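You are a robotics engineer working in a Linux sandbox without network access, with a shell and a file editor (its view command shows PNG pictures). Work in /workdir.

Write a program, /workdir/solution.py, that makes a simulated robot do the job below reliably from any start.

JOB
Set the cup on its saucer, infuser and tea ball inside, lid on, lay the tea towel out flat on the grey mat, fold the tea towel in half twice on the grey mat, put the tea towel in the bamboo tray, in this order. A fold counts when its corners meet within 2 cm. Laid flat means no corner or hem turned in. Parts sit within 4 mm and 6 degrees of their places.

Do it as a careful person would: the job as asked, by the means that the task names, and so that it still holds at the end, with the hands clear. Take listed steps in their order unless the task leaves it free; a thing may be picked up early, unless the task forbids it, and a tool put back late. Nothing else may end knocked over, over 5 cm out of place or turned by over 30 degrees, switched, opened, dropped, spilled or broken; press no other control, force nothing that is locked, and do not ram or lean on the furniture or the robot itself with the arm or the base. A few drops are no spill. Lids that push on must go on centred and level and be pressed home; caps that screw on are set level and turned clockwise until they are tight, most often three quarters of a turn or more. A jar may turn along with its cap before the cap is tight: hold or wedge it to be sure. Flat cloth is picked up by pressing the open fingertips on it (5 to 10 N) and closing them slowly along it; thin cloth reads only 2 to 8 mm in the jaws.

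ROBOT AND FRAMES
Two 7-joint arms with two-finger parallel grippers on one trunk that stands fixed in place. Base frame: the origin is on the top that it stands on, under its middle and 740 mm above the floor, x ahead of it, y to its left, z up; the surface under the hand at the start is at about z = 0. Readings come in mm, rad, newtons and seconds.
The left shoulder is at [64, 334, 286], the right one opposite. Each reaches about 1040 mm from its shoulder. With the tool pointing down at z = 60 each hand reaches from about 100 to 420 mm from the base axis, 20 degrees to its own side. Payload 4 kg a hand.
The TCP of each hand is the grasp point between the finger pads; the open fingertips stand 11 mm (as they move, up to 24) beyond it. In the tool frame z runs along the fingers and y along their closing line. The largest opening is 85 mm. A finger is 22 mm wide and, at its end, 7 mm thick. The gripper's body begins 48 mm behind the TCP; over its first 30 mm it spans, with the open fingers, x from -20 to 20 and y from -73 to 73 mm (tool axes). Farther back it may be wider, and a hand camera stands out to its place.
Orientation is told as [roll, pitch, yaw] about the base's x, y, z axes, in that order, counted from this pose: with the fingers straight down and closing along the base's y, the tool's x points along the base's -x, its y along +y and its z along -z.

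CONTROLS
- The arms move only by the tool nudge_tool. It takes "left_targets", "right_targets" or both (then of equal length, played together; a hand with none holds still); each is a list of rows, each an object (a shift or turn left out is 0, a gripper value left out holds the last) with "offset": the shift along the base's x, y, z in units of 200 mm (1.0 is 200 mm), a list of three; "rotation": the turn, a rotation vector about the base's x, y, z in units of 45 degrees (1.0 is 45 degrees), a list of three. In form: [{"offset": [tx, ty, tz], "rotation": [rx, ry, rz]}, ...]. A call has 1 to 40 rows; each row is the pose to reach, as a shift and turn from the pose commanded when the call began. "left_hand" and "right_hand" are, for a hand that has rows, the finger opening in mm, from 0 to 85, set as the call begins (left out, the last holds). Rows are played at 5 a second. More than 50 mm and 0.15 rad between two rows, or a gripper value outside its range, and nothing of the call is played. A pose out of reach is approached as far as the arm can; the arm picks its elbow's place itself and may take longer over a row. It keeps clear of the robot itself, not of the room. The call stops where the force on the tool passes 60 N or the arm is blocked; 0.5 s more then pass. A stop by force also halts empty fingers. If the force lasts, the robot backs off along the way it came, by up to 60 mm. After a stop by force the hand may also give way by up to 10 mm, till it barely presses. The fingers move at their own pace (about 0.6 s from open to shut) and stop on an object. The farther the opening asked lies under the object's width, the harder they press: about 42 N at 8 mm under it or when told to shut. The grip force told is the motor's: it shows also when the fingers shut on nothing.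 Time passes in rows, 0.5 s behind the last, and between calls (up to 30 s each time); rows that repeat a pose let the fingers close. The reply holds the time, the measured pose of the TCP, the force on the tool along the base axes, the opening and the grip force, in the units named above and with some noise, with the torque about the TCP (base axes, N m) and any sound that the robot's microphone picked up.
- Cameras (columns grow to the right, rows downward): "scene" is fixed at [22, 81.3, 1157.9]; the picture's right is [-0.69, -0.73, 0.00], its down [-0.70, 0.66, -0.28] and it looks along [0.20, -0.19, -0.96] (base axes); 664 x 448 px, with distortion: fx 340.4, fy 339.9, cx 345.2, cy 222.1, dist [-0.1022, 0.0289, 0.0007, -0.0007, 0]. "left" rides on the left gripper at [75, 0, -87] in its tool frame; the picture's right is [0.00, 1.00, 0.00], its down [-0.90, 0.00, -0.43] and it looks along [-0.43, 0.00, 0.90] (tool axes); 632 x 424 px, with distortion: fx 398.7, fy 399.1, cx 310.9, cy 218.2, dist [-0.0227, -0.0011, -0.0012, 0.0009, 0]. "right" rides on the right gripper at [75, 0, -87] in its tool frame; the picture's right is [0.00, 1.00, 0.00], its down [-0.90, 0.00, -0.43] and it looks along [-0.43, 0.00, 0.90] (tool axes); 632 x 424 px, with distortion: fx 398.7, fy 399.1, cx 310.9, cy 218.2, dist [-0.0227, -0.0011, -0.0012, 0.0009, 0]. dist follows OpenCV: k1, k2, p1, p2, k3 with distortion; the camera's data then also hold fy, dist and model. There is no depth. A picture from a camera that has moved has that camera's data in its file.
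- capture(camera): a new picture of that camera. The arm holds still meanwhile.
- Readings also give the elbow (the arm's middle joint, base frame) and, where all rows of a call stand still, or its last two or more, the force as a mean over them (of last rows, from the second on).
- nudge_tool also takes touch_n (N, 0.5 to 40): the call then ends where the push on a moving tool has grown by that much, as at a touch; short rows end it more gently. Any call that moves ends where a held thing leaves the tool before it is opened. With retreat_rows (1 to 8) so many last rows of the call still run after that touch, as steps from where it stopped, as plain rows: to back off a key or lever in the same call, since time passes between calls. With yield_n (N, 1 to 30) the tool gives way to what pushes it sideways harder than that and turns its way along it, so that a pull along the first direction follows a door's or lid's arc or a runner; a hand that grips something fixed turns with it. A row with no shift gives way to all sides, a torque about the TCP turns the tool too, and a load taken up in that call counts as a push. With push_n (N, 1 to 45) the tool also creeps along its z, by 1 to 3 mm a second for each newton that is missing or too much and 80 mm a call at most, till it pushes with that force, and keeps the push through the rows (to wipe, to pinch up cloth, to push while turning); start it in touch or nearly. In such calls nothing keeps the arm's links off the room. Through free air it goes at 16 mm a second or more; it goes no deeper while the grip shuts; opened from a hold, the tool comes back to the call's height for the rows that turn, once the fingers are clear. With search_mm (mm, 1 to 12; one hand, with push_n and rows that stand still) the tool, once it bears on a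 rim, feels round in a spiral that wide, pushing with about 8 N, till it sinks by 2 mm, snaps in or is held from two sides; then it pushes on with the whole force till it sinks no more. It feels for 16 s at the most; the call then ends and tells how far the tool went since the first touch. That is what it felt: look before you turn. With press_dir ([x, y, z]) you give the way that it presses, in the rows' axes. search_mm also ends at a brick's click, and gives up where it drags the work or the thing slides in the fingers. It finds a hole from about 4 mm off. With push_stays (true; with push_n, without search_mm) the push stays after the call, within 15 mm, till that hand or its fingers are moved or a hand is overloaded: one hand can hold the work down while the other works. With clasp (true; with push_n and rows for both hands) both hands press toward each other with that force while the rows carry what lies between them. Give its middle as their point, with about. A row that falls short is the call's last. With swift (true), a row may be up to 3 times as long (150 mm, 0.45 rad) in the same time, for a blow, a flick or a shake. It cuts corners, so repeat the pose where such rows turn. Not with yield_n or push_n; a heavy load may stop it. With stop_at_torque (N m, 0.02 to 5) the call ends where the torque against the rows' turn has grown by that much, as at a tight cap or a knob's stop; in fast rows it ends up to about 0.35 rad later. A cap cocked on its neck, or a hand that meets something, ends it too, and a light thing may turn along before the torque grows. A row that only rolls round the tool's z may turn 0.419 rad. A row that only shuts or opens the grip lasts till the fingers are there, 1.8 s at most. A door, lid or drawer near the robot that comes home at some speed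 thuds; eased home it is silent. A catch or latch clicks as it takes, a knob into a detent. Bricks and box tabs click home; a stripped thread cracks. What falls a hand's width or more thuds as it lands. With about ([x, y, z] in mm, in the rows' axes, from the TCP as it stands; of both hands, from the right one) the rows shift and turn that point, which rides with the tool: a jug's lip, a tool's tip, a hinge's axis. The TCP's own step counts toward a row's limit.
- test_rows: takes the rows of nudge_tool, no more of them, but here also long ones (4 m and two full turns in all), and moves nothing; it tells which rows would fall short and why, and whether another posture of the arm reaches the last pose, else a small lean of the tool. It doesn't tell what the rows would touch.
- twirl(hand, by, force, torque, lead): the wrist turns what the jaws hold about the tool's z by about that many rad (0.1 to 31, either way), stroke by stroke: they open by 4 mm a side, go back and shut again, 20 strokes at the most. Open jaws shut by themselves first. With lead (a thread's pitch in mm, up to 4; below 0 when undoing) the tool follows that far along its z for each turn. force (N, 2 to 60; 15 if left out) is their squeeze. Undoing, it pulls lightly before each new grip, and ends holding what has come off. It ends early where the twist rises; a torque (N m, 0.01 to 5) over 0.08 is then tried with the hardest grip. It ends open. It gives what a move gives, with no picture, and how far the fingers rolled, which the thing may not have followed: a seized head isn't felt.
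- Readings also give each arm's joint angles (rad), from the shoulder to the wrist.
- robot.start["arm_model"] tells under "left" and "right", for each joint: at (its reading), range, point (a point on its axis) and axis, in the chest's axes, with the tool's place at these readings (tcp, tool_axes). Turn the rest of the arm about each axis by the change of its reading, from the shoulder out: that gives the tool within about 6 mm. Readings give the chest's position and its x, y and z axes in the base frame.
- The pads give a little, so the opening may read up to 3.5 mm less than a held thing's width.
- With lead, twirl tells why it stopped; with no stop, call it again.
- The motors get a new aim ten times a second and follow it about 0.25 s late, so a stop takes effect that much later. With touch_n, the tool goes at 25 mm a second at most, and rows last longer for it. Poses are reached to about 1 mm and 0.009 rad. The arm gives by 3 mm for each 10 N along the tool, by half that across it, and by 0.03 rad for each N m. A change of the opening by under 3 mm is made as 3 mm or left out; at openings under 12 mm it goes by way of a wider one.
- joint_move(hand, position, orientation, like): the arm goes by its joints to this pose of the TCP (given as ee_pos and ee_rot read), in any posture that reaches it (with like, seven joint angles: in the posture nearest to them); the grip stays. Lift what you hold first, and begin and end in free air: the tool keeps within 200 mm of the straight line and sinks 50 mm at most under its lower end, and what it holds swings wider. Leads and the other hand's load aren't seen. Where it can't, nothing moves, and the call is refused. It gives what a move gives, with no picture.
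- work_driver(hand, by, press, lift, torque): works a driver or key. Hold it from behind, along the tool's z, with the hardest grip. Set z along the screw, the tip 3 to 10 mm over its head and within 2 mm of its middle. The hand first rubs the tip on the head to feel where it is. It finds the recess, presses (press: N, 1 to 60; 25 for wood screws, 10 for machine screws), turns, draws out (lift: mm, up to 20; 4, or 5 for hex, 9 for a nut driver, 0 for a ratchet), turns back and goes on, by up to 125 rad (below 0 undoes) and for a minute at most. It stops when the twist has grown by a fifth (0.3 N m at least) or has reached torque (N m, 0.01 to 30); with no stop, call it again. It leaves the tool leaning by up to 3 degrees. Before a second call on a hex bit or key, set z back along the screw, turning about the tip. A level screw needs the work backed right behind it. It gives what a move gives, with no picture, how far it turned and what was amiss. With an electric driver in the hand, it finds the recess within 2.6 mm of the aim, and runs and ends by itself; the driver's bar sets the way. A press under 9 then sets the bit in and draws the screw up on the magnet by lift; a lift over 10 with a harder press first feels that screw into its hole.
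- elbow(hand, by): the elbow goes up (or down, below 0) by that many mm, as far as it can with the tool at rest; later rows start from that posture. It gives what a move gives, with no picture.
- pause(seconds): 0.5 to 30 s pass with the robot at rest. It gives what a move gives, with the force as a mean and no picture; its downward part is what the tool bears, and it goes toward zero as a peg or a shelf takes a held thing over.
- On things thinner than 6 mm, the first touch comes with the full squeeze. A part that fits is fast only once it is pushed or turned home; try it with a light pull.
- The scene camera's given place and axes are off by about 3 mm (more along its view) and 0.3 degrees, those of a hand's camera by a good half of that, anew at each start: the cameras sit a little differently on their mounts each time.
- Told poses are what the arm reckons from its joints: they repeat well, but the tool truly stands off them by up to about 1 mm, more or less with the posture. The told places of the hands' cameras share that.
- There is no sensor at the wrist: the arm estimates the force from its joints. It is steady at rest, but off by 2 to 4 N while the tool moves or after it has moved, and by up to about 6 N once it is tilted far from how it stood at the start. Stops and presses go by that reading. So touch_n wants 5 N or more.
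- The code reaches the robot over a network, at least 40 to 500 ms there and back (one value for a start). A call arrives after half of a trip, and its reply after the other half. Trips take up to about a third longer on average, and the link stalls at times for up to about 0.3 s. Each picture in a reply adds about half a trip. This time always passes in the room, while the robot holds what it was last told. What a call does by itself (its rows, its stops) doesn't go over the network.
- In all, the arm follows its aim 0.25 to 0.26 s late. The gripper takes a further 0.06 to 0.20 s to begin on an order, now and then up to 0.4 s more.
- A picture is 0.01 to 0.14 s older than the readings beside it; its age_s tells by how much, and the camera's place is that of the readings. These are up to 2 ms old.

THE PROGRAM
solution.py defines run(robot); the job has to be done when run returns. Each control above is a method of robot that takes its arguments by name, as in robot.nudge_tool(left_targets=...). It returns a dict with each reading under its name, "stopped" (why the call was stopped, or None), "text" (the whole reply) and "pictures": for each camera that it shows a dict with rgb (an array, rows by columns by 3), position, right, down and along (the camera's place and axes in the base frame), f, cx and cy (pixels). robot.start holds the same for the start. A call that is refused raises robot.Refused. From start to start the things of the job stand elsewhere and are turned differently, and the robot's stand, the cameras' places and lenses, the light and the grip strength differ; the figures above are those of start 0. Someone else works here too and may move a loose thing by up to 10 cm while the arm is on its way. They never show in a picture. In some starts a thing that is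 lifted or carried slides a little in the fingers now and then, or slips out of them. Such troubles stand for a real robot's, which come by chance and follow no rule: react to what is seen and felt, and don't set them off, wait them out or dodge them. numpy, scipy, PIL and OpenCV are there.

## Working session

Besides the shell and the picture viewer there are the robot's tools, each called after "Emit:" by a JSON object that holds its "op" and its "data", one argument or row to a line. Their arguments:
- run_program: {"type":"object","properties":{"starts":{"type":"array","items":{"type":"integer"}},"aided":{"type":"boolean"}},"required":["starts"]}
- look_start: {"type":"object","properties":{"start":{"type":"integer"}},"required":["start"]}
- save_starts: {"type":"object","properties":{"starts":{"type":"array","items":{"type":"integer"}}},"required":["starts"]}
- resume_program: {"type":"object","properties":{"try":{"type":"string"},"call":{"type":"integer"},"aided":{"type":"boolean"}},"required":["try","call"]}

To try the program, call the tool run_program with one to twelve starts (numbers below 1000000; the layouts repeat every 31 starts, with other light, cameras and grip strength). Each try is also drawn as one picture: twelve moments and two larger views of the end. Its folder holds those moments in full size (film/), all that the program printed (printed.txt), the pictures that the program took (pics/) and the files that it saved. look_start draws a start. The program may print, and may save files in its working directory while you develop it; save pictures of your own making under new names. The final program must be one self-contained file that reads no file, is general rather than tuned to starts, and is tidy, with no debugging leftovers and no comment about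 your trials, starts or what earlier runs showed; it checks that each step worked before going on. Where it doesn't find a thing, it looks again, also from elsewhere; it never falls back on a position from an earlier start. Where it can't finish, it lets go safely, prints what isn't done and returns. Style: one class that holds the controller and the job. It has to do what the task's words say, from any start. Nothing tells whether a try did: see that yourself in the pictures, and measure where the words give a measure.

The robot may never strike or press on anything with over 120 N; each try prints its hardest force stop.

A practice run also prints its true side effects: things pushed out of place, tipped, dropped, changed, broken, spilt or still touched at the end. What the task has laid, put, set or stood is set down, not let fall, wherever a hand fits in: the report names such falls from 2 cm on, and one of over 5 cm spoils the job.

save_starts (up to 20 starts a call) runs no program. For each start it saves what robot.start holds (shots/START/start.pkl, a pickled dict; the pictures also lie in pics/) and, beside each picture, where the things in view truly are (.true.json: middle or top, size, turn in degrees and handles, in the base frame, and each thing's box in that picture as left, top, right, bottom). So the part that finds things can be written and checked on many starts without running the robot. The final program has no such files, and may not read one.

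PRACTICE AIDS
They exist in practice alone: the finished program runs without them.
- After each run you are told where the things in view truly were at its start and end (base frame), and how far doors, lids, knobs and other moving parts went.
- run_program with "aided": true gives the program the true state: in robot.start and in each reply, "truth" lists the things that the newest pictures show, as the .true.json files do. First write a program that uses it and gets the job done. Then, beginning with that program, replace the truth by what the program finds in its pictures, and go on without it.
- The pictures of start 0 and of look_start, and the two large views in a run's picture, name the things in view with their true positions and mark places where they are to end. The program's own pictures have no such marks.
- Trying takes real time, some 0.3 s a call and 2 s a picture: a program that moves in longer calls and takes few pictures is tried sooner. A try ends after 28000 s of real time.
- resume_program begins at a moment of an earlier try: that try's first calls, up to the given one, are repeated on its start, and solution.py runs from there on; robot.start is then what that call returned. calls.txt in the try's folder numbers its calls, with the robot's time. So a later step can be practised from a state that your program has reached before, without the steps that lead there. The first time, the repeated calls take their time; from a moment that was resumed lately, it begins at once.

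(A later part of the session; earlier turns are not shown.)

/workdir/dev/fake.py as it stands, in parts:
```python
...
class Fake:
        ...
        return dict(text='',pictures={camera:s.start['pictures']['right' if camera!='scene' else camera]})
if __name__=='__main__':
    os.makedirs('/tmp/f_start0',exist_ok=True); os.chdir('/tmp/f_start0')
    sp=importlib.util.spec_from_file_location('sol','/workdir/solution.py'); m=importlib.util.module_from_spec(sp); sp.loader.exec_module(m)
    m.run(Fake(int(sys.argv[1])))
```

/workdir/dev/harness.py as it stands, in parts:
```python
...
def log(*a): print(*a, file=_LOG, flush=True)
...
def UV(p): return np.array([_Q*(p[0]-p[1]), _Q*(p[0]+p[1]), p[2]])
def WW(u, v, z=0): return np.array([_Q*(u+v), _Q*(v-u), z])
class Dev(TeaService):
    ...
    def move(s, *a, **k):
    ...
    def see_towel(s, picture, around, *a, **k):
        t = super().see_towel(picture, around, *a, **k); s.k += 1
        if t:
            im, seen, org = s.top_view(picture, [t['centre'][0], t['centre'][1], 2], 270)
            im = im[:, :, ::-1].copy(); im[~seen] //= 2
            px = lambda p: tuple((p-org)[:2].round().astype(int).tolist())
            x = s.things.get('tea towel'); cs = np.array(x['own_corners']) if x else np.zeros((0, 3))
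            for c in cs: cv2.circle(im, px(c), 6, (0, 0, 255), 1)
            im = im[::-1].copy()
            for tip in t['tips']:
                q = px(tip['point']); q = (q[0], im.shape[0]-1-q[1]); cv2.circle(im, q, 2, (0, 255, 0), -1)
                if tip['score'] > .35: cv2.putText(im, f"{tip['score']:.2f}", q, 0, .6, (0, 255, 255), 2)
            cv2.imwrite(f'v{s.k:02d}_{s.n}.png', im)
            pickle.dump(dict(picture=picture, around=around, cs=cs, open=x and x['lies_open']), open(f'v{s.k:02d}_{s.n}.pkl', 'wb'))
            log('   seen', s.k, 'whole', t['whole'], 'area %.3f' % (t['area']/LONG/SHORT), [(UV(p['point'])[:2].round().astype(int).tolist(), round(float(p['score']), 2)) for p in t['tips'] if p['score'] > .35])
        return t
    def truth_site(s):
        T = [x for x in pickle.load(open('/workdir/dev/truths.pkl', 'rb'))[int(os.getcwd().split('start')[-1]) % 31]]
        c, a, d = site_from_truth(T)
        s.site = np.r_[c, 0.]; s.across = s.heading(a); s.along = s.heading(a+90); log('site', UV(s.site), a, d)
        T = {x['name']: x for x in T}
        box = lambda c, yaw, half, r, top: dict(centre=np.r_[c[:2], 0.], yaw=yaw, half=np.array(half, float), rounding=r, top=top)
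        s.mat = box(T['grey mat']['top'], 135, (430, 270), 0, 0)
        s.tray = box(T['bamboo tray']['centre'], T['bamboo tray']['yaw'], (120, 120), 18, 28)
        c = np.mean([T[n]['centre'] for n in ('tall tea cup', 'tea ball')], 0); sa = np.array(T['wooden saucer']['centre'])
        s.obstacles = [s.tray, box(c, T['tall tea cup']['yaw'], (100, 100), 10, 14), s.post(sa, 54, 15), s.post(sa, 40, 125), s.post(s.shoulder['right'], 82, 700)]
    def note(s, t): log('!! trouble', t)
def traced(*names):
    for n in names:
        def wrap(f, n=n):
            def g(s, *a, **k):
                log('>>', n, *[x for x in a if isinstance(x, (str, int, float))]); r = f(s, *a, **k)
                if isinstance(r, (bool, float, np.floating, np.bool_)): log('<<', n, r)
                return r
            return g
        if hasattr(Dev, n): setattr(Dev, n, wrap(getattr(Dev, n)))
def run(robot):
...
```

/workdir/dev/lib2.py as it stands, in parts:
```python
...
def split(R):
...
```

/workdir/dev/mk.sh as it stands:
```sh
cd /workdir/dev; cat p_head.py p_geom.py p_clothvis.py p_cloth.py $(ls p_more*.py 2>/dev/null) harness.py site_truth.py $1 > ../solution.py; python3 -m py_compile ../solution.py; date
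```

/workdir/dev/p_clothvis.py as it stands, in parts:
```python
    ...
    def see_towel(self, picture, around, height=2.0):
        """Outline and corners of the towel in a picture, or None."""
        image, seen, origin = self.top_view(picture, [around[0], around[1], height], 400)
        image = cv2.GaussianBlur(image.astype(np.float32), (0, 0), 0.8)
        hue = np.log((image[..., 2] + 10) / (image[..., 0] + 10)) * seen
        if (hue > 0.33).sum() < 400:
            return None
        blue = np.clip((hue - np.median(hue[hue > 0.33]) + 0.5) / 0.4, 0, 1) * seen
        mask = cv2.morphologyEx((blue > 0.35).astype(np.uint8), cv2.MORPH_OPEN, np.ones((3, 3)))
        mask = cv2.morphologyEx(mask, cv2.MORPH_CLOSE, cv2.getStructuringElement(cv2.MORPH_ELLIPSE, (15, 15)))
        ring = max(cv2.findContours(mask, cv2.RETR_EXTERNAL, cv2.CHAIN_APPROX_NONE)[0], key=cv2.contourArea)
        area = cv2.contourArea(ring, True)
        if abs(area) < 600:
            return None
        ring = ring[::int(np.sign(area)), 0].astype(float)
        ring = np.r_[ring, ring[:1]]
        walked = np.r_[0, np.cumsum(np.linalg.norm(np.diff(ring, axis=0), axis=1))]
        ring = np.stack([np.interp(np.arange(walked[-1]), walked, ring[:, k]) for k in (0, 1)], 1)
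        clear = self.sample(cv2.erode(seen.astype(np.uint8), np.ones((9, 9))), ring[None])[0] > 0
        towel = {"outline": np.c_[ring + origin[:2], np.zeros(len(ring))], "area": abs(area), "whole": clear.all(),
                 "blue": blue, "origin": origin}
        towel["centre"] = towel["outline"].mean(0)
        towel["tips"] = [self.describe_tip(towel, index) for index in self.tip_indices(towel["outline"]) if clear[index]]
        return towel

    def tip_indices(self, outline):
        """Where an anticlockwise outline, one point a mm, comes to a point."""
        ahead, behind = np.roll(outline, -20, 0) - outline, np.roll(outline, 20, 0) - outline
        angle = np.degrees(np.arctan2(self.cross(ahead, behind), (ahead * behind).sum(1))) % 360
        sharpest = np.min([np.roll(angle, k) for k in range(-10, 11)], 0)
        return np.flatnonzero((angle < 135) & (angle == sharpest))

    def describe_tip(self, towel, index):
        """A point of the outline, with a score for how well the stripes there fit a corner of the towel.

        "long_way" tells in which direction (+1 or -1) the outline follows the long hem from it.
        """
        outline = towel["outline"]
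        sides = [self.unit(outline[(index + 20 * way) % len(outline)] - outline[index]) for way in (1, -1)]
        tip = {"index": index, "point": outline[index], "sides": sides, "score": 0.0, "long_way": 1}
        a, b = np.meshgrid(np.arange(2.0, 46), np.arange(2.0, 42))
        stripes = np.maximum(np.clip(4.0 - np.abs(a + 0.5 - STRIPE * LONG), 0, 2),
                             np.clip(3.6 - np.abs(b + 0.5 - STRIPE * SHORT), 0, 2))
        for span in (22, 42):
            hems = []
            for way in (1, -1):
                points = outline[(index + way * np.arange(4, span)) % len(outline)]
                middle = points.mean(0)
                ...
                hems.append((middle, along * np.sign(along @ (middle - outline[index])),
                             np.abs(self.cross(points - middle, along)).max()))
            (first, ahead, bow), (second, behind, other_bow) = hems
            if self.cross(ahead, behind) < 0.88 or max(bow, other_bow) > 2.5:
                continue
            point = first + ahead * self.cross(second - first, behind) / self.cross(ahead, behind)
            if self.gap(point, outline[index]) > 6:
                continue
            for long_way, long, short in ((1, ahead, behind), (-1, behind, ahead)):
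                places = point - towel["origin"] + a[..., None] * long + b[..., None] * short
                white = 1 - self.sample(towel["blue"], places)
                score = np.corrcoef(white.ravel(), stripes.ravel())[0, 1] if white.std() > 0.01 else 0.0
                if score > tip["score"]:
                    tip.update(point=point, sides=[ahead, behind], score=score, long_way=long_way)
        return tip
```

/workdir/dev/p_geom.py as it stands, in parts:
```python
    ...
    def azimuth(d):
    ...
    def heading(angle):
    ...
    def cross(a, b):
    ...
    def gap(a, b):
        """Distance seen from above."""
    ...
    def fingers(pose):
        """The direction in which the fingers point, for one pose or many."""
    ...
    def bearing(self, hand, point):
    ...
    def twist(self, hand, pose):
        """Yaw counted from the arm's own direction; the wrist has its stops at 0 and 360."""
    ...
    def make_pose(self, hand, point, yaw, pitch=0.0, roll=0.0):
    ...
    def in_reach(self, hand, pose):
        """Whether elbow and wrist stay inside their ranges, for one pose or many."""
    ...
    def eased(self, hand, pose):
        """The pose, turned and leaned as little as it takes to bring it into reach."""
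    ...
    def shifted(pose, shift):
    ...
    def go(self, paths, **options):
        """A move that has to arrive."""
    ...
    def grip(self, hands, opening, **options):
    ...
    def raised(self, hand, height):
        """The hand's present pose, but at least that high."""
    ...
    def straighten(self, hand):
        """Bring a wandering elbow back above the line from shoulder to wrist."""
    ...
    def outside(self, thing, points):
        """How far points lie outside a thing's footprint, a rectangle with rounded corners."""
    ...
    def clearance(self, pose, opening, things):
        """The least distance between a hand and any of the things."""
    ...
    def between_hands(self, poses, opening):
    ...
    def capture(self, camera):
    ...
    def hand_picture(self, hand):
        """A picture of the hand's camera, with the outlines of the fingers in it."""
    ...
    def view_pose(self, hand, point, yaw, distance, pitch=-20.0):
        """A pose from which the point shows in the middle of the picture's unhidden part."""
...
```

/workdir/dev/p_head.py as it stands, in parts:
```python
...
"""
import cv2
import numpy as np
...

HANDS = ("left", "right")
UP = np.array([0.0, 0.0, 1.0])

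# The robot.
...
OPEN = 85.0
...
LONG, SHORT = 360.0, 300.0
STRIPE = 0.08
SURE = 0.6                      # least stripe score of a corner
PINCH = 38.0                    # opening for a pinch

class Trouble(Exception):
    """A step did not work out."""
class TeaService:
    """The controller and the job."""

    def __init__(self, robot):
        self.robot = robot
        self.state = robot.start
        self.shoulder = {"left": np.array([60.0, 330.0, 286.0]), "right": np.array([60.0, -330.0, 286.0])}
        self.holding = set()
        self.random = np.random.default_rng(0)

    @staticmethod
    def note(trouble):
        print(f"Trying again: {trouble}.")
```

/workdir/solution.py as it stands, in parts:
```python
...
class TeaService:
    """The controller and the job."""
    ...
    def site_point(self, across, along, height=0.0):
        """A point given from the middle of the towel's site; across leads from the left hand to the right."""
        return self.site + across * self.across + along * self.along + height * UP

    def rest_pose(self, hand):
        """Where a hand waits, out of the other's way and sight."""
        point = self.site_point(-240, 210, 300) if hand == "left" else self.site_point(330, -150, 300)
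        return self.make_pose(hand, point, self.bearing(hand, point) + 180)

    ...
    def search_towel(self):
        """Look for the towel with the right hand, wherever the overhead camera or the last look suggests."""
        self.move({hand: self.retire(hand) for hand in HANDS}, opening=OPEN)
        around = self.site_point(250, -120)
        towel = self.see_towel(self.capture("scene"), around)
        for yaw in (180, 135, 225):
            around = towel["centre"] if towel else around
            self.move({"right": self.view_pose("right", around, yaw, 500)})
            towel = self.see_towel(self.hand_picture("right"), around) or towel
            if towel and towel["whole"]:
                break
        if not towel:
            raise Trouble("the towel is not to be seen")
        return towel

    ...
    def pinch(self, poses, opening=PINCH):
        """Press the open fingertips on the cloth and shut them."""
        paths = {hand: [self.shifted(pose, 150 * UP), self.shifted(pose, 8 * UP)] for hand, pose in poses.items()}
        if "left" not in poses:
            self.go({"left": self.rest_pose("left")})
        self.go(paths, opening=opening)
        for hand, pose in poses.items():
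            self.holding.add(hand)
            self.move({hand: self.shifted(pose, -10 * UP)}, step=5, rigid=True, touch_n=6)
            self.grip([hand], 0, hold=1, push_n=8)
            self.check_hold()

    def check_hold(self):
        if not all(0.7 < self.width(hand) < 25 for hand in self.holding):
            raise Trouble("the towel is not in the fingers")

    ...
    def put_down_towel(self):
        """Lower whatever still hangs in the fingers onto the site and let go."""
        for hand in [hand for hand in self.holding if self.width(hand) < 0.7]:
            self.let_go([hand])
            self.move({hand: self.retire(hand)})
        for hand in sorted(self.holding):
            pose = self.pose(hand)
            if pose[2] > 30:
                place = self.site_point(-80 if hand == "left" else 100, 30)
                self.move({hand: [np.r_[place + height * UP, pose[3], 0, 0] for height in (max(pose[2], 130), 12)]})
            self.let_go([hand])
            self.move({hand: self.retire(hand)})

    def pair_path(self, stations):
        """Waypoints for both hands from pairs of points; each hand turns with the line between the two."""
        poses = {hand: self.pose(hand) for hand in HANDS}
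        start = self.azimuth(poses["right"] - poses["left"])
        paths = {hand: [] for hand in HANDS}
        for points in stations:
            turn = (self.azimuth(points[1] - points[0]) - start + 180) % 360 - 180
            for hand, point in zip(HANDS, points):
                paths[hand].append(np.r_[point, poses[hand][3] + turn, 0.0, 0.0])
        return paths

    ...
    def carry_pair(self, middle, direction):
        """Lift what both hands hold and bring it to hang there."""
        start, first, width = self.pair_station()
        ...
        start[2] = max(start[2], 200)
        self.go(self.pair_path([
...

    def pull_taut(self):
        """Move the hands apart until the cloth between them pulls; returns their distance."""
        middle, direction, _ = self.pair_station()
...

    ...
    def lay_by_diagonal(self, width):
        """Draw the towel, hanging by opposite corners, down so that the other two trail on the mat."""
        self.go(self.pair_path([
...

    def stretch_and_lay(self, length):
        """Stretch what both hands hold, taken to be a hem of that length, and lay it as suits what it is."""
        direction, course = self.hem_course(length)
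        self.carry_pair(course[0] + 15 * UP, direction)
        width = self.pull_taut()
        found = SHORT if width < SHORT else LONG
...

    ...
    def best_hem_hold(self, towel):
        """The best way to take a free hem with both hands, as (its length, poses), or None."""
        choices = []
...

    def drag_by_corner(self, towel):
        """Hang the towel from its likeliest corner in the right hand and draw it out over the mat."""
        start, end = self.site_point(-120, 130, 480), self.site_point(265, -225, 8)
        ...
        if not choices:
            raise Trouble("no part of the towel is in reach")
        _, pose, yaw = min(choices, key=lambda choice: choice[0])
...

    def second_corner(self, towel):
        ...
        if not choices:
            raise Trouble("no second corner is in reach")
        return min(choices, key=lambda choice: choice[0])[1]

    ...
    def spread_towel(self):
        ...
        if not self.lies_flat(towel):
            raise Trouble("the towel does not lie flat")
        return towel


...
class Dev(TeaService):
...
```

```bash
cd /workdir/dev; mkdir -p old; cp p_*.py harness.py old/
python3 - <<'P'
import re
h=open('p_head.py').read()
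h=h.replace('''HANDS = ("left", "right")
''','''HANDS = ("left", "right")
OTHER = {"left": "right", "right": "left"}
''').replace('''SURE = 0.6                      # least stripe score of a corner
PINCH = 38.0                    # opening for a pinch''','''SURE = 0.6                      # stripe score from which a tip is taken for a corner
PINCH = 37.0                    # opening for a pinch''')
open('p_head.py','w').write(h)
g=open('p_geom.py').read()
g=g.replace('''    @staticmethod
    def post(centre, radius, top):
        return {"centre": np.r_[centre[:2], 0.0], "yaw": 0.0, "half": radius, "rounding": radius, "top": top}
''','''    def cleared(self, hand, pose, opening):
        """The pose, leaned as little as it takes to keep the hand off the things around."""
        for lean in range(0, 36, 7):
            tries = [pose + np.r_[0, 0, 0, 0, lean * self.heading(way)[:2]] for way in range(0, 360, 45)]
            room = [self.clearance(one, opening, self.obstacles) if self.in_reach(hand, one) else -1 for one in tries]
            if max(room) > 3:
                return tries[np.argmax(room)]
        return pose

    @staticmethod
    def block(centre, yaw, half, rounding, top):
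        return {"centre": np.r_[centre[:2], 0.0], "yaw": yaw, "half": np.array(half), "rounding": rounding, "top": top}

    def post(self, centre, radius, top):
        return self.block(centre, 0.0, radius, radius, top)
''')
g=g.replace('''    @staticmethod
    def unit(d):''','''    @staticmethod
    def wrapped(angle):
        return (angle + 180) % 360 - 180

    @staticmethod
    def unit(d):''')
open('p_geom.py','w').write(g)
v=open('p_clothvis.py').read()
v=v.replace('''        towel["tips"] = [self.describe_tip(towel, index) for index in self.tip_indices(towel["outline"]) if clear[index]]
        return towel
''','''        towel["tips"] = [self.describe_tip(towel, index) for index in self.tip_indices(towel["outline"]) if clear[index]]
        return towel

    def frame(self, towel):
        """The least rectangle round the towel: middle, axes (across and along the site) and size along them."""
        middle, size, turn = cv2.minAreaRect(towel["outline"][:, :2].astype(np.float32))
        quarters = round((self.azimuth(self.across) - turn) / 90)
        across = self.heading(turn + 90 * quarters)
        return np.r_[middle, 0.0], across, np.cross(UP, across), np.roll(size, quarters)
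''')
v=v.replace('''        "long_way" tells in which direction (+1 or -1) the outline follows the long hem from it.
''','''        "odds" are the log odds that it is a corner, from that score, its sharpness and how far it stands out.
''')
v=v.replace('''"sides": sides, "score": 0.0, "long_way": 1}''','''"sides": sides, "score": 0.0}
        bluntness = max(np.degrees(np.arccos(sides[0] @ sides[1])) - 92, 0)''')
v=v.replace('''for long_way, long, short in ((1, ahead, behind), (-1, behind, ahead)):''','''for long, short in ((ahead, behind), (behind, ahead)):''')
v=v.replace('''score=score, long_way=long_way)
''','''score=score)
        tip["odds"] = (8 * max(tip["score"] - 0.45, 0) - 0.05 * bluntness
                       + 0.009 * self.gap(tip["point"], towel["centre"]) - 1)
''')
open('p_clothvis.py','w').write(v)
P
cat > p_cloth.py <<'E'

    # ------------------------------------------------------- looking at the towel

    def site_point(self, across, along, height=0.0):
        """A point given from the middle of the towel's site; across leads from the left hand to the right."""
        return self.site + across * self.across + along * self.along + height * UP

    def rest_pose(self, hand):
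        """Where a hand waits, out of the other's way and sight."""
        point = self.site_point(-240, 200, 300) if hand == "left" else self.site_point(330, -160, 300)
        return self.make_pose(hand, point, self.bearing(hand, point) + 180)

    def way_up(self, hand):
        """A pose above the hand's present one; the left hand also draws away from the right arm's base."""
        away = self.pose(hand)[:3] - self.shoulder["right"]
        room = max(0, 220 - np.hypot(*away[:2])) if hand == "left" else 0
        return self.shifted(self.raised(hand, 160), room * self.unit(away * [1, 1, 0]))

    def retire(self, hand):
        return [self.way_up(hand), self.rest_pose(hand)]

    def look_at_towel(self, hand, point, yaw, distance, height=2.0):
        """See the towel with one hand's camera, while the other hand waits or keeps its hold."""
        paths = {hand: [self.way_up(hand), self.view_pose(hand, point, yaw, distance)]}
        if OTHER[hand] not in self.holding:
            paths[OTHER[hand]] = self.retire(OTHER[hand])
        self.move(paths, opening=OPEN)
        if "right" not in self.holding:
            self.straighten("right")
        return self.see_towel(self.hand_picture(hand), point, height)

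    def survey_towel(self):
        """Look at the towel on its site, and search for it if it does not lie there whole."""
        towel = self.look_at_towel("left", self.site_point(25, -30), 180, 570)
        return towel if towel and towel["whole"] else self.search_towel()

    def search_towel(self):
        """Look for the towel with the right hand, wherever the overhead camera or the last look suggests."""
        self.move({hand: self.retire(hand) for hand in HANDS}, opening=OPEN)
        around = self.site_point(250, -120)
        towel = self.see_towel(self.capture("scene"), around)
        for yaw in (180, 135, 225):
            around = towel["centre"] if towel else around
            towel = self.look_at_towel("right", around, yaw, 500) or towel
            if towel and towel["whole"]:
                break
        if not towel:
            raise Trouble("the towel is not to be seen")
        return towel

    # --------------------------------------------------------- pinching the towel

    def table_pose(self, hand, point, yaw, pitch):
        """The pose that sets both fingertips on the table about the point."""
        return self.make_pose(hand, point * [1, 1, 0] + 11 * np.sin(np.radians(abs(pitch))) * UP, yaw, pitch)

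    def pinch_poses(self, hand, point, closing, opening=PINCH):
        """The table poses that close along that line, in reach and clear of all else."""
        poses = []
        for side in (90, -90):
            for pitch in sorted(range(-36, 37, 3), key=abs):
                pose = self.table_pose(hand, point, self.azimuth(closing) + side, pitch)
                if (25 < self.twist(hand, pose) < 335 and self.in_reach(hand, pose)
                        and self.clearance(pose, opening, self.obstacles) > 0):
                    poses.append(pose)
                    break
        return poses

    def tip_pinches(self, hand, tip, hem=None):
        """Ways to pinch a tip, as (cost, pose); best is to close square to a hem that leaves it in that direction."""
        middle = self.unit(tip["sides"][0] + tip["sides"][1])
        grips = [(40, tip["point"] + 22 * middle, middle), (90, tip["point"] + 20 * middle, np.cross(UP, middle))]
        if tip["score"] > SURE or hem is not None and tip["sides"][0] @ tip["sides"][1] < 0.3:
            for edge in tip["sides"]:
                inward = self.unit(middle - (middle @ edge) * edge)
                grips.append((0 if hem is None or edge @ hem > 0.7 else 70, tip["point"] + 14 * edge + 16 * inward, inward))
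        return [(cost + 3 * abs(pose[4]), pose)
                for cost, point, closing in grips for pose in self.pinch_poses(hand, point, closing)]

    def strain(self, hand, yaw, points):
        """A cost for how near the wrist comes to its stops at those points, and the hand to other things at the last."""
        worst = max(abs(yaw - self.bearing(hand, point) - 180) for point in points)
        room = self.clearance(np.r_[points[-1], yaw, 0, 0], PINCH, self.obstacles)
        return 0.3 * worst + 3 * max(0, worst - 140) + 2 * max(0, -room)

    def pinch(self, poses, opening=PINCH):
        """Press the open fingertips on the cloth and shut them."""
        for hand in set(HANDS) - set(poses) - self.holding:
            if self.gap(self.pose(hand), self.rest_pose(hand)) > 20:
                self.go({hand: self.retire(hand)})
        self.go({hand: [self.shifted(pose, 150 * UP), self.shifted(pose, 12 * UP)] for hand, pose in poses.items()},
                opening=opening)
        for hand, pose in poses.items():
            self.holding.add(hand)
            self.move({hand: self.shifted(pose, -10 * UP)}, step=5, rigid=True, touch_n=6)
            self.grip([hand], 0, hold=1, push_n=8)
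            self.check_hold()

    def check_hold(self):
        if not all(0.7 < self.width(hand) < 25 for hand in self.holding):
            raise Trouble("the towel is not in the fingers")

    def carry(self, paths, **options):
        """A move with the towel in the fingers."""
        self.go(paths, **options)
        self.check_hold()

    def let_go(self, hands, opening=PINCH):
        self.grip(hands, opening)
        self.holding -= set(hands)
        self.move({hand: self.shifted(self.pose(hand), -60 * self.fingers(self.pose(hand))) for hand in hands})

    def put_down_towel(self):
        """Lower whatever still hangs in the fingers onto the site and let go."""
        for hand in sorted(self.holding, key=self.width):
            pose = self.pose(hand)
            if self.holding == {hand} and self.width(hand) > 0.7 and pose[2] > 30:
                side = -1 if hand == "left" else 1
                course = self.site_point(60 * side, 120, max(pose[2], 130)), self.site_point(90 * side, -60, 12)
                self.move({hand: [np.r_[point, pose[3], 0, 0] for point in course]})
            self.let_go([hand])
            self.move({hand: self.retire(hand)})

    def stroke(self, ends, direction):
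        """Smooth the cloth down with shut fingertips, in that direction and up to those table poses."""
        def stations(*places):
            return {hand: [self.shifted(pose, height * UP - back * direction) for back, height in places]
                    for hand, pose in ends.items()}

        self.go(stations((75, 70), (75, 3)), opening=0)
        self.go(stations((0, 3), (0, 50)), step=15)

    # -------------------------------------------------------- spreading the towel

    def pair_path(self, stations):
        """Waypoints for both hands from pairs of points; each hand turns with the line between the two."""
        poses = {hand: self.pose(hand) for hand in HANDS}
        start = self.azimuth(poses["right"] - poses["left"])
        paths = {hand: [] for hand in HANDS}
        for points in stations:
            turn = self.wrapped(self.azimuth(points[1] - points[0]) - start)
            for hand, point in zip(HANDS, points):
                pose = self.eased(hand, np.r_[point, poses[hand][3] + turn, 0.0, 0.0])
                paths[hand].append(self.cleared(hand, pose, PINCH))
        return paths

    @staticmethod
    def station(middle, direction, width):
        return middle - width / 2 * direction, middle + width / 2 * direction

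    def pair_station(self):
        left, right = self.pose("left")[:3], self.pose("right")[:3]
        return (left + right) / 2, self.unit((right - left) * [1, 1, 0]), self.gap(left, right)

    def carry_pair(self, middle, direction):
        """Lift what both hands hold and bring it to hang there."""
        start, first, width = self.pair_station()
        turn = self.wrapped(self.azimuth(direction) - self.azimuth(first))
        start[2] = max(start[2], 200)
        self.carry(self.pair_path([
            self.station(start + (middle - start) * share, self.heading(self.azimuth(first) + turn * share), width - 6)
            for share in np.linspace(0, 1, 2 + int(abs(turn) / 30))]))

    def pull_taut(self):
        """Move the hands apart until the cloth between them pulls; returns their distance."""
        middle, direction, _ = self.pair_station()
        self.move(self.pair_path([self.station(middle, direction, np.hypot(LONG, SHORT))]), step=4.5, touch_n=5)
        self.check_hold()
        return self.pair_station()[2]

    def hem_course(self, length):
        """For a held hem of that length: its direction, and the places that its middle passes as it is laid.

        The towel is drawn over the table's edge or brushed over the mat first, so that its far hem trails.
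        """
        if length == SHORT:
            course = (0, 150, 380), (0, 270, 365), (0, 270, 325), (0, 150, 290), (0, -102, 35), (0, -147, 4)
            return self.across, [self.site_point(*place) for place in course]
        course = (-100, 0, 330), (-140, 0, 295), (-70, 0, 255), (100, 0, 30), (122, 0, 6)
        return -self.along, [self.site_point(*place) for place in course]

    def lay_by_hem(self, length, width):
        """Draw the towel, hanging by one hem, down onto its site, and smooth the corners that were held."""
        direction, course = self.hem_course(length)
        self.go(self.pair_path([self.station(place, direction, width - 10) for place in course[1:]]), step=38)
        ends = {hand: self.shifted(self.pose(hand) * [1, 1, 0, 1, 0, 0], -35 * self.along) for hand in HANDS}
        self.let_go(HANDS)
        if length == SHORT:
            self.stroke({hand: self.cleared(hand, pose, 0) for hand, pose in ends.items()}, -self.along)

    def lay_by_diagonal(self, width):
        """Draw the towel, hanging by opposite corners, down so that the other two trail on the mat."""
        self.carry(self.pair_path([
            self.station(self.site_point(25, 240, 290), self.across, width - 10),
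            self.station(self.site_point(25, 170, 215), self.across, width - 10),
            self.station(self.site_point(50, -30, 100), self.unit(self.across - 0.13 * self.along), width - 15),
            self.station(self.site_point(85, -160, 8), self.unit(self.across - 0.25 * self.along), width - 55)]))

    def stretch_and_lay(self, length):
        """Stretch what both hands hold, taken to be a hem of that length, and lay it as suits what it is.

        If it is a diagonal, both hands keep their hold.
        """
        direction, course = self.hem_course(length)
        self.carry_pair(course[0], direction)
        width = self.pull_taut()
        found = SHORT if width < SHORT else LONG
        if width > LONG and length == SHORT:
            return self.lay_by_diagonal(width)
        if found != length:
            direction, course = self.hem_course(found)
            self.carry_pair(course[0], direction)
        self.lay_by_hem(found, width)

    def hems(self, towel):
        """The stretches of the outline that may be free hems, as (length, shortfall, first tip, second tip)."""
        found = []
        for first, second in permutations(towel["tips"], 2):
            reach = second["point"] - first["point"]
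            length = SHORT if np.linalg.norm(reach) < SHORT + 12 else LONG
            shortfall = length - np.linalg.norm(reach)
            outline = np.roll(towel["outline"], -first["index"], 0)
            stretch = outline[:(second["index"] - first["index"]) % len(outline) + 1] - first["point"]
            bow = np.abs(self.cross(stretch, self.unit(reach))).max()
            if -12 < shortfall < 60 and bow < 40:
                found.append((length, max(shortfall, bow), first, second))
        return found

    def best_hem_hold(self, towel):
        """The best way to take a free hem with both hands, as (its length, poses), or None."""
        choices = []
        for length, shortfall, *tips in self.hems(towel):
            direction, course = self.hem_course(length)
            stations = np.array([self.station(place, direction, length - 30) for place in course])
            doubt = sum(np.logaddexp(0, -tip["odds"]) for tip in tips) + shortfall / 50
            for order in (tips, tips[::-1]):
                line = self.unit(order[1]["point"] - order[0]["point"])
                if doubt > 4 * towel["area"] / (LONG * SHORT) - 1 or not -150 < self.azimuth(line) < 10:
                    continue
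                turn = self.azimuth(direction) - self.azimuth(line)
                options = [[(cost + self.strain(hand, pose[3] + turn, stations[:, k]), pose)
                            for cost, pose in self.tip_pinches(hand, order[k], (1 - 2 * k) * line)]
                           for k, hand in enumerate(HANDS)]
                flaws = 300 * doubt + 250 * (length == LONG)
                choices += [(flaws + a + b, length, {"left": left, "right": right})
                            for a, left in options[0] for b, right in options[1]
                            if self.between_hands((left, right), PINCH) > 40]
        return min(choices, key=lambda choice: choice[0])[1:] if choices else None

    def drag_by_corner(self, towel):
        """Hang the towel from its likeliest corner in the right hand and draw it out over the mat."""
        start, end = self.site_point(-120, 130, 480), self.site_point(265, -235, 8)
        choices = []
        for tip in towel["tips"]:
            turn = self.wrapped(self.azimuth(start - end) - self.azimuth(tip["sides"][0] + tip["sides"][1]))
            merit = 150 * tip["odds"] - 2 * max(0, self.outside(self.mat, tip["point"]) + 20) + self.random.uniform(0, 80)
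            for cost, pose in self.tip_pinches("right", tip):
                yaw = self.make_pose("right", (start + end) / 2, pose[3] + turn)[3]
                choices.append((cost + self.strain("right", yaw, (start, end)) - merit, pose, yaw))
        if not choices:
            raise Trouble("no part of the towel is in reach")
        _, pose, yaw = min(choices, key=lambda choice: choice[0])
        self.pinch({"right": pose})
        above = np.r_[(pose[:2] + self.site[:2]) / 2, 440]
        self.carry({"right": [self.raised("right", 200), np.r_[above, (pose[3] + yaw) / 2, 0, 0], np.r_[start, yaw, 0, 0]]})
        self.carry({"right": np.r_[end, yaw, 0, 0]})

    def second_corner(self, hand, released):
        """A pinch for the free hand: best a corner next to the held one, and not the one just released there."""
        view = (self.site_point(25, -30), 180, 570) if hand == "left" else (self.site_point(80, -20), 215, 500)
        towel = self.look_at_towel(hand, *view)
        held, side = self.pose(OTHER[hand]), HANDS.index(hand)
        stations = np.array([self.station(place, self.across, SHORT - 30) for place in self.hem_course(SHORT)[1]])
        choices = []
        for tip in towel["tips"] if towel else []:
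            line = (tip["point"] - held[:3]) * (2 * side - 1)
            distance = np.linalg.norm(line)
            if released is None:
                merit = 2 * distance + 300 * (tip["score"] > 0.8 and distance < LONG)
            else:
                merit = -1.5 * abs(distance - SHORT + 20) - 500 * (self.gap(tip["point"], released) < 70)
            turn = self.azimuth(self.across) - self.azimuth(line)
            choices += [(cost + self.strain(hand, pose[3] + turn, stations[:, side]) - merit - 100 * tip["odds"], pose)
                        for cost, pose in self.tip_pinches(hand, tip, self.unit(held[:3] - tip["point"]))
                        if distance > 190 and self.between_hands((pose, held), PINCH) > 70]
        if not choices:
            raise Trouble("no second corner is in reach")
        return min(choices, key=lambda choice: choice[0])[1]

    def open_out(self, towel):
        """Work hand over hand from one corner to two neighbouring ones, and lay the towel by them."""
        self.drag_by_corner(towel)
        released = None
        for hand in ("left", "right", "left"):
            if hand in self.holding:
                released = self.pose(hand)
                self.let_go([hand])
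            self.pinch({hand: self.second_corner(hand, released)})
            self.stretch_and_lay(SHORT)
            if not self.holding:
                break

    def flaws(self, towel):
        """Where an open towel falls short of its rectangle or curls up, as (place, outward direction)."""
        middle, across, along, size = self.frame(towel)
        found = []
        for a, b in product(np.linspace(-1, 1, 5), repeat=2):
            outward = int(a) * across + int(b) * along
            place = middle + (a * size[0] * across + b * size[1] * along) / 2
            if abs(a * b) == 1:
                sound = any(tip["score"] > 0.7 and self.gap(tip["point"], place) < 15 for tip in towel["tips"])
            else:
                sound = not outward.any() or self.gap(towel["outline"], place).min() < 10
            if not sound:
                found.append((place, self.unit(outward)))
        return found

    def lies_flat(self, towel):
        """Whether the towel lies open on its site, with all its corners and hems out."""
        middle, across, _, size = self.frame(towel)
        return (towel["area"] > 0.95 * LONG * SHORT and np.abs(size - [SHORT, LONG]).max() < 14 and not self.flaws(towel)
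                and across @ self.across > 0.985 and self.gap(middle, self.site) < 45
                and self.outside(self.mat, towel["outline"]).max() < 0)

    def smooth_out(self, towel):
        """Stroke the flaws of an open towel outward, as far as the things around allow."""
        for place, outward in self.flaws(towel)[:4]:
            hand = "left" if (place - self.site) @ self.across < 0 else "right"
            poses = [pose for beyond in (14, 6, -2, -10) for closing in (outward, np.cross(UP, outward))
                     for pose in self.pinch_poses(hand, place + beyond * outward, closing, 0)]
            if poses:
                pose = min(poses[:2], key=lambda pose: abs(self.twist(hand, pose) - 180))
                self.go({hand: [self.way_up(hand), self.shifted(pose, 160 * UP - 75 * outward)],
                         OTHER[hand]: self.retire(OTHER[hand])})
                self.stroke({hand: pose}, outward)

    def spread_towel(self):
        """Lay the towel out flat on its site; returns how it lies."""
        towel, hem_holds, smoothed = self.search_towel(), 0, False
        for _ in range(self.ROUNDS):
            if self.lies_flat(towel):
                return towel
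            try:
                smoothed = not smoothed and towel["area"] > 0.9 * LONG * SHORT and bool(self.flaws(towel))
                hold = None if smoothed or hem_holds == 4 else self.best_hem_hold(towel)
                if smoothed:
                    self.smooth_out(towel)
                elif hold:
                    hem_holds += 1
                    self.pinch(hold[1])
                    self.stretch_and_lay(hold[0])
                else:
                    hem_holds = 0
                    self.open_out(towel)
            except Trouble as trouble:
                self.note(trouble)
            self.put_down_towel()
            towel = self.survey_towel()
        if not self.lies_flat(towel):
            raise Trouble("the towel does not lie flat")
        return towel

    # ---------------------------------------------------------- folding the towel

    def check_fold(self, towel, wanted):
        """The folded towel's outline has to fill a rectangle of the wanted size."""
        if not towel or not towel["whole"]:
            raise Trouble("the folded towel is not to be seen")
        size = self.frame(towel)[3]
        if np.abs(size - wanted - 4).max() > 18 or towel["area"] < 0.88 * size.prod():
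            raise Trouble("the fold came out crooked")
        return towel

    def fold_lengthwise(self, towel):
        """Lift the towel by the middles of its short hems and lay the two halves down together."""
        middle, across, along, size = self.frame(towel)
        corners = np.array([tip["point"] for tip in towel["tips"] if tip["score"] > 0.7])
        poses = {}
        for hand, side in zip(HANDS, (1, -1)):
            hem = corners[side * (corners - middle) @ along > 0]
            ends = hem[np.argsort(hem @ across)[[0, -1]]]
            point = ends.mean(0) - 14 * side * along - 3 * across
            choices = [pose for pose in self.pinch_poses(hand, point, across) if self.heading(pose[3]) @ along < 0]
            if not choices:
                raise Trouble("the short hems are out of reach")
            poses[hand] = choices[0]
        self.pinch(poses)
        held = {hand: self.pose(hand) * [1, 1, 0, 1, 1, 0] for hand in HANDS}

        def course(*places):
            return {hand: [self.shifted(pose, shift * across + height * UP) for shift, height in places]
                    for hand, pose in held.items()}

        self.carry(course((0, 156), (-106, 151)), step=25, hold=3)
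        self.go(course((-86, 132), (-26, 107), (70, 16), (85, 7)), step=25)
        self.let_go(HANDS, 30)
        strip = self.look_at_towel("right", middle + 30 * across, self.azimuth(across) + 180, 450, 6)
        return self.check_fold(strip, (SHORT / 2, LONG))

    def fold_crosswise(self, strip):
        """Lift the strip by its middle and lay the two halves down together.

        The right hand pinches the closed side and raises a ridge, in which the left hand takes both layers.
        """
        middle, across, along, size = self.frame(strip)
        yaw = self.azimuth(across) + 180
        side = strip["outline"][np.abs((strip["outline"] - middle) @ along) < 20]
        spine = middle + ((side - middle) @ across).max() * across - 3 * along
        right = self.table_pose("right", spine - 17 * across, yaw, 12)
        left = self.make_pose("left", spine - 125 * across + 26 * UP, yaw, -12)
        self.pinch({"right": right})
        self.carry({"right": self.shifted(right, 78 * UP)}, step=20)
        self.go({"left": [self.shifted(left, 170 * UP - 70 * across), self.shifted(left, 55 * UP), left]}, opening=50)
        self.holding.add("left")
        self.grip(["left"], 0, hold=1)
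        if self.width("left") < 3.5:
            raise Trouble("the left hand does not hold both layers")
        line = self.site_point((spine - self.site) @ self.across - 70, 0)

        def course(*places):
            """The left hand holds the cloth 26 mm deeper: below the right one at first, behind it at last."""
            return {"left": [np.r_[line - 57 * self.across + (ahead - 26 * laid) * self.along
                                   + (height - 26 * (1 - laid)) * UP, left[3], -12, 30 * laid]
                             for ahead, height, laid in places],
                    "right": [np.r_[line + 57 * self.across + ahead * self.along + height * UP, right[3], 12, 30 * laid]
                              for ahead, height, laid in places]}

        self.carry(course(((spine - self.site) @ self.along, 184, 0), (-180, 182, 0)), step=30, hold=3)
        self.carry(course((-130, 145, 0), (-20, 130, 0), (70, 80, 0.5), (145, 20, 1), (160, 11, 1)), step=20)
        self.let_go(HANDS, 20)
        stack = self.look_at_towel("right", line + 85 * self.along, yaw, 320, 10)
        return self.check_fold(stack, (SHORT / 2, LONG / 2))

    def put_in_tray(self, stack):
        """Hang the folded towel from the middle of its last fold and draw it over the rim into the tray."""
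        middle, across, along, size = self.frame(stack)
        back = stack["outline"][(stack["outline"] - middle) @ along > size[1] / 2 - 25]
        spine = middle + (np.ptp(back @ across) / 2 + (back @ across).min() - middle @ across) * across
        spine += ((back[np.abs((back - spine) @ across) < 15] - middle) @ along).max() * along
        pose = self.table_pose("right", spine - 10 * along, self.azimuth(across) + 180, 0)
        self.pinch({"right": pose}, 40)
        way = self.heading(self.azimuth(self.along) + (self.tray["yaw"] - self.azimuth(self.along) + 45) % 90 - 45)

        def course(*places):
            return [self.make_pose("right", self.tray["centre"] + ahead * way + height * UP, self.azimuth(way) + 90)
                    for ahead, height in places]

        lifted = [self.shifted(pose, 110 * UP - 50 * along), self.shifted(pose, 215 * UP - 120 * along)]
        self.carry({"right": lifted + course((-220, 215))}, step=30, hold=2)
        self.carry({"right": course((-170, 150), (-60, 125), (35, 50), (75, 25), (75, 14))}, step=20)
        self.let_go(["right"], 26)
        stack = self.look_at_towel("right", self.tray["centre"], self.azimuth(way) + 90, 350, 14)
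        if self.outside(self.tray, self.check_fold(stack, (SHORT / 2, LONG / 2))["outline"]).max() > -4:
            raise Trouble("the towel lies on the tray's rim")
E
sed -i 's/^import cv2$/from itertools import permutations, product\n\nimport cv2/' p_head.py
python3 - <<'P'
h=open('/workdir/dev/harness.py').read()
a=h.index('    def truth_site(s):'); b=h.index('    def note(s, t)')
h=h[:a]+'''    def truth_site(s):
        T = {x['name']: x for x in pickle.load(open('/workdir/dev/truths.pkl', 'rb'))[int(os.getcwd().split('start')[-1]) % 31]}
        s.across = s.heading(-45); s.along = s.heading(45)
        s.mat = s.block(T['grey mat']['top'], 135, (430, 270), 0, 0)
        s.tray = s.block(T['bamboo tray']['centre'], T['bamboo tray']['yaw'], (120, 120), 18, 28)
        c = np.mean([T[n]['centre'] for n in ('tall tea cup', 'tea ball')], 0); sa = np.array(T['wooden saucer']['centre'])
        lo = max(UV(sa)[0]+52, UV(c)[0]+115); hi = UV(s.tray['centre'])[0]-124
        s.site = WW((lo+hi)/2, UV(s.mat['centre'])[1]+270-196); log('site', UV(s.site))
        walls = [s.block(s.tray['centre']+116*s.heading(s.tray['yaw']+k), s.tray['yaw']+k, (4, 118), 3, 28) for k in (0, 90, 180, 270)]
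        s.obstacles = walls+[s.block(c, T['tall tea cup']['yaw'], (100, 100), 10, 14), s.post(sa, 52, 15), s.post(sa, 36, 112), s.post(s.shoulder['right'], 82, 700)]
    def check_fold(s, t, w):
        if t: f = s.frame(t); log('   fold size', f[3], 'fill %.3f' % (t['area']/f[3].prod()), 'at', UV(f[0]), 'az %.1f' % s.azimuth(f[1]))
        x = s.things.get('tea towel')
        if x and s.tr: c = np.array(x['own_corners']); d = s.gap(c[:, None], c[None]); log('   TRUE fold', int(w[1]), 'spread', round(d[d < 200].max()), [UV(p).round().astype(int).tolist() for p in c], x['lies_open'])
        return super().check_fold(t, w)
    def lies_flat(s, t):
        r = super().lies_flat(t); x = s.things.get('tea towel')
        if t['area'] > .85*LONG*SHORT: f = s.frame(t); log('   FLAT?', r, x and x['lies_open'], 'area %.3f' % (t['area']/LONG/SHORT), f[3].round(), UV(f[0]-s.site)[:2].round(), 'az %.0f' % s.azimuth(f[1]), [UV(p-s.site)[:2].round().astype(int).tolist() for p, _ in s.flaws(t)])
        return r
'''+h[b:]
h=h.replace('''if tip['score'] > .35: cv2.putText(im, f"{tip['score']:.2f}", q, 0, .6, (0, 255, 255), 2)''','''if tip['odds'] > -1.2: cv2.putText(im, f"{tip['odds']:.1f}", q, 0, .6, (0, 255, 255), 2)''')
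open('/workdir/dev/harness.py','w').write(h)
P
cat > x1.py <<'E'
traced('drag_by_corner','stretch_and_lay','pinch','pull_taut','lay_by_diagonal','lay_by_hem','search_towel','smooth_out','fold_lengthwise','fold_crosswise','put_in_tray','second_corner','best_hem_hold')
def experiment(s):
    s.truth_site(); s.ROUNDS=6
    try:
        s.put_in_tray(s.fold_crosswise(s.fold_lengthwise(s.spread_towel()))); log('DONE'); print('DONE')
    except Trouble as t:
        log('!! end',t); print(t); s.put_down_towel()
E
echo > site_truth.py; bash mk.sh x1.py; python3 fake.py 0; tail -30 /tmp/f_start0/log.txt | cut -c1-170
```

```text
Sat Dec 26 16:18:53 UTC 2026
the towel does not lie flat
#69 t=145.6  R[ 679.1 -105.8    8. ] tw305 [-0.  0.] w37.0 F[0 0 0] E[426. -71. 660.]
#70 t=146.8  R[ 679.1 -105.8   68. ] tw305 [-0.  0.] w37.0 F[0 0 0] E[426. -71. 660.]
#71 t=151.2  R[744.1 -30.8 300. ] tw180 [-0.  0.] w37.0 F[0 0 0] E[426. -71. 660.]
#72 t=152.4  L[355.4 109.8 432. ] tw242 [-25.   9.] w85.0 F[0 0 0] R[744.1 -30.8 300. ] tw180 [-0.  0.] w85.0 F[0 0 0] E[426. -71. 660.]
#73 t=152.4 joint_move R[744.1 -30.8 300. ] tw180 [-0.  0.] w85.0 F[0 0 0] E[426. -71. 660.] [-0.082, 0.464, 0.637, 1.407, -0.276, 1.36, -2.417]
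#74 cap left
   seen 12 whole True area 0.148 []
>> best_hem_hold
>> drag_by_corner
>> pinch
#75 t=154.8  L[174.1 329.2 300. ] tw180 [-0.  0.] w85.0 F[0 0 0]
#76 t=158.0  R[682.3  -4.   12. ] tw106 [-0.  0.] w37.0 F[0 0 0] E[426. -71. 660.]
#77 t=159.8  R[682.3  -4.  -10. ] tw106 [-0.  0.] w37.0 F[0 0 0] E[426. -71. 660.]
#78 t=161.0  R[682.3  -4.  -10. ] tw106 [-0.  0.] w2.4 F[0 0 0] E[426. -71. 660.]
#79 t=167.6  R[294.1 259.2 480. ] tw229 [-4.  5.] w2.4 F[0 0 0] E[426. -71. 660.]
#80 t=171.6  R[ 679.1 -105.8    8. ] tw305 [-0.  0.] w2.4 F[0 0 0] E[426. -71. 660.]
>> second_corner left
#81 t=174.0  L[355.4 109.8 432. ] tw242 [-25.   9.] w85.0 F[0 0 0]
#82 cap left
   seen 13 whole True area 0.148 []
!! trouble no second corner is in reach
#83 t=175.0  R[ 679.1 -105.8    8. ] tw305 [-0.  0.] w37.0 F[0 0 0] E[426. -71. 660.]
#84 t=176.2  R[ 679.1 -105.8   68. ] tw305 [-0.  0.] w37.0 F[0 0 0] E[426. -71. 660.]
#85 t=180.6  R[744.1 -30.8 300. ] tw180 [-0.  0.] w37.0 F[0 0 0] E[426. -71. 660.]
#86 t=181.8  L[355.4 109.8 432. ] tw242 [-25.   9.] w85.0 F[0 0 0] R[744.1 -30.8 300. ] tw180 [-0.  0.] w85.0 F[0 0 0] E[426. -71. 660.]
#87 t=181.8 joint_move R[744.1 -30.8 300. ] tw180 [-0.  0.] w85.0 F[0 0 0] E[426. -71. 660.] [-0.082, 0.464, 0.637, 1.407, -0.276, 1.36, -2.417]
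#88 cap left
   seen 14 whole True area 0.148 []
!! end the towel does not lie flat
real 2
```

```bash
cd /workdir/dev; cat > t_off.py <<'E'
import os,sys,pickle,glob,importlib.util,numpy as np,cv2,json,traceback
from fake import Fake
def load(i):
    d=f'/tmp/f_start{i}'; os.makedirs(d,exist_ok=True); os.chdir(d)
    sp=importlib.util.spec_from_file_location('sol','/workdir/solution.py'); m=importlib.util.module_from_spec(sp); sp.loader.exec_module(m)
    s=m.Dev(Fake(i%31)); s.truth_site(); return m,s
def pic(f):
    j=json.load(open(f[:-4]+'.json')); p={k:(np.array(v) if isinstance(v,list) else v) for k,v in j.items()}; p['rgb']=cv2.imread(f)[:,:,::-1].copy(); return p
if __name__=='__main__':
    for i in (1,10,6,5,30,24):
        m,s=load(i)
        for f in sorted(glob.glob(f'/workdir/runs/009_start{i}/v*.pkl'))[2:]:
            D=pickle.load(open(f,'rb')); t=m.TeaService.see_towel(s,D['picture'],D['around'])
            if not t['whole']: continue
            h=s.best_hem_hold(t)
            print(i,f[-11:-4],'area %.2f'%(t['area']/108000),s.lies_flat(t),len(s.flaws(t)),h and (h[0],[(m.UV(p)[:2].round().tolist(),round(p[3]),int(p[4]),int(s.gap(D['cs'],p).min())) for p in h[1].values()]))
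            if t['area']>97000: s.smooth_out(t)
    m,s=load(1)
    D=pickle.load(open(glob.glob('/workdir/runs/053_start1/v02*.pkl')[0],'rb')); t=m.TeaService.see_towel(s,D['picture'],D['around']); print(s.lies_flat(t))
    seq=[m.TeaService.see_towel(s,pic(f),m.WW(*c),z) for f,c,z in ((sorted(glob.glob('/workdir/runs/017_start1/pics/*right.png'))[-2],(420,110),6),(sorted(glob.glob('/workdir/runs/051_start1/pics/*right.png'))[-1],(420,200),10),(sorted(glob.glob('/workdir/runs/052_start1/pics/*right.png'))[-1],(688,200),14))]
    s.look_at_towel=lambda *a:seq.pop(0); s.width=lambda h:4.5
    m.log('FOLDS'); s.put_in_tray(s.fold_crosswise(s.fold_lengthwise(t)))
E
python3 t_off.py; sed -n '/FOLDS/,$p' /tmp/f_start1/log.txt | cut -c1-150 | sed 's/F\[0 0 0\]//g; s/E\[.*//'
```

```text
1 /v03_12 area 0.30 False 10 None
1 /v04_22 area 0.50 False 9 (300.0, [([288.0, 5.0], 172, 0, 19), ([471.0, 163.0], 178, 0, 18)])
1 /v05_33 area 0.81 False 7 (300.0, [([284.0, 261.0], 130, 0, 17), ([542.0, 275.0], 138, 0, 14)])
1 /v06_45 area 0.95 False 2 (300.0, [([261.0, 261.0], 137, 0, 19), ([525.0, 263.0], 133, 0, 19)])
1 /v07_57 area 0.89 False 5 (300.0, [([239.0, 245.0], 136, 0, 14), ([506.0, 233.0], 135, 0, 6)])
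10 /v03_12 area 0.41 False 11 None
10 /v04_22 area 0.49 False 13 (300.0, [([270.0, 4.0], 177, 0, 19), ([456.0, 164.0], 165, 0, 17)])
10 /v05_33 area 0.74 False 11 (300.0, [([260.0, 266.0], 133, 0, 15), ([504.0, 271.0], 101, 0, 22)])
10 /v06_41 area 0.47 False 9 None
10 /v07_51 area 0.44 False 11 None
10 /v08_61 area 0.46 False 14 None
10 /v09_72 area 0.90 False 5 (300.0, [([246.0, -19.0], 130, 0, 17), ([507.0, -29.0], 123, 0, 22)])
10 /v10_80 area 0.40 False 11 None
10 /v11_90 area 0.52 False 13 None
10 v12_100 area 0.76 False 4 (300.0, [([494.0, 215.0], 44, 0, 21), ([486.0, -47.0], 162, 3, 38)])
6 /v03_12 area 0.34 False 11 None
6 /v04_22 area 0.55 False 12 (360.0, [([397.0, 172.0], 109, 0, 19), ([657.0, -11.0], 268, 0, 23)])
6 /v05_33 area 0.42 False 13 None
6 /v06_41 area 0.31 False 10 None
6 /v07_51 area 0.53 False 9 (360.0, [([425.0, 181.0], 106, 0, 19), ([649.0, -36.0], 255, 0, 21)])
6 /v08_63 area 0.45 False 12 None
6 /v09_71 area 0.36 False 11 None
6 /v10_81 area 0.51 False 11 (360.0, [([452.0, 159.0], 83, 0, 20), ([627.0, -78.0], 166, 0, 28)])
6 /v11_92 area 0.83 False 7 (300.0, [([267.0, 278.0], 133, 0, 20), ([499.0, 273.0], 121, 0, 17)])
5 /v03_12 area 0.39 False 11 None
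5 /v04_23 area 0.69 False 9 (300.0, [([295.0, 44.0], 114, 0, 23), ([531.0, -39.0], 121, 0, 18)])
5 /v05_31 area 0.44 False 14 None
5 /v06_41 area 0.50 False 12 None
5 /v07_51 area 0.49 False 11 None
5 /v08_64 area 0.47 False 16 None
5 /v09_72 area 0.27 False 12 None
5 /v10_83 area 0.36 False 16 None
30 /v03_12 area 0.40 False 10 None
30 /v04_22 area 0.46 False 13 None
30 /v05_32 area 0.48 False 14 None
30 /v06_43 area 0.47 False 14 None
30 /v07_51 area 0.43 False 15 None
30 /v08_62 area 0.44 False 16 None
30 /v09_70 area 0.42 False 13 None
30 /v10_80 area 0.47 False 14 None
30 /v11_91 area 0.43 False 12 None
24 /v03_12 area 0.40 False 9 None
24 /v04_22 area 0.51 False 9 (300.0, [([413.0, 220.0], 84, 0, 20), ([577.0, -2.0], 57, 0, 82)])
24 /v05_33 area 0.50 False 11 None
24 /v06_41 area 0.56 False 11 None
24 /v07_51 area 0.45 False 12 None
24 /v08_61 area 0.46 False 10 None
24 /v09_74 area 0.47 False 14 None
24 /v10_82 area 0.40 False 12 None
24 /v11_92 area 0.45 False 13 None
24 v12_102 area 0.47 False 13 None
24 v13_116 area 0.46 False 15 None
False
FOLDS
>> fold_lengthwiseTraceback (most recent call last):
  File "/workdir/dev/t_off.py", line 22, in <module>
    m.log('FOLDS'); s.put_in_tray(s.fold_crosswise(s.fold_lengthwise(t)))
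                                                   ~~~~~~~~~~~~~~~~~^^^
  File "/workdir/solution.py", line 942, in g
    log('>>', n, *[x for x in a if isinstance(x, (str, int, float))]); r = f(s, *a, **k)
                                                                           ~^^^^^^^^^^^^
  File "/workdir/solution.py", line 795, in fold_lengthwise
    hem = corners[side * (corners - middle) @ along > 0]
                          ~~~~~~~~^~~~~~~~
ValueError: operands could not be broadcast together with shapes (0,) (3,) 
```

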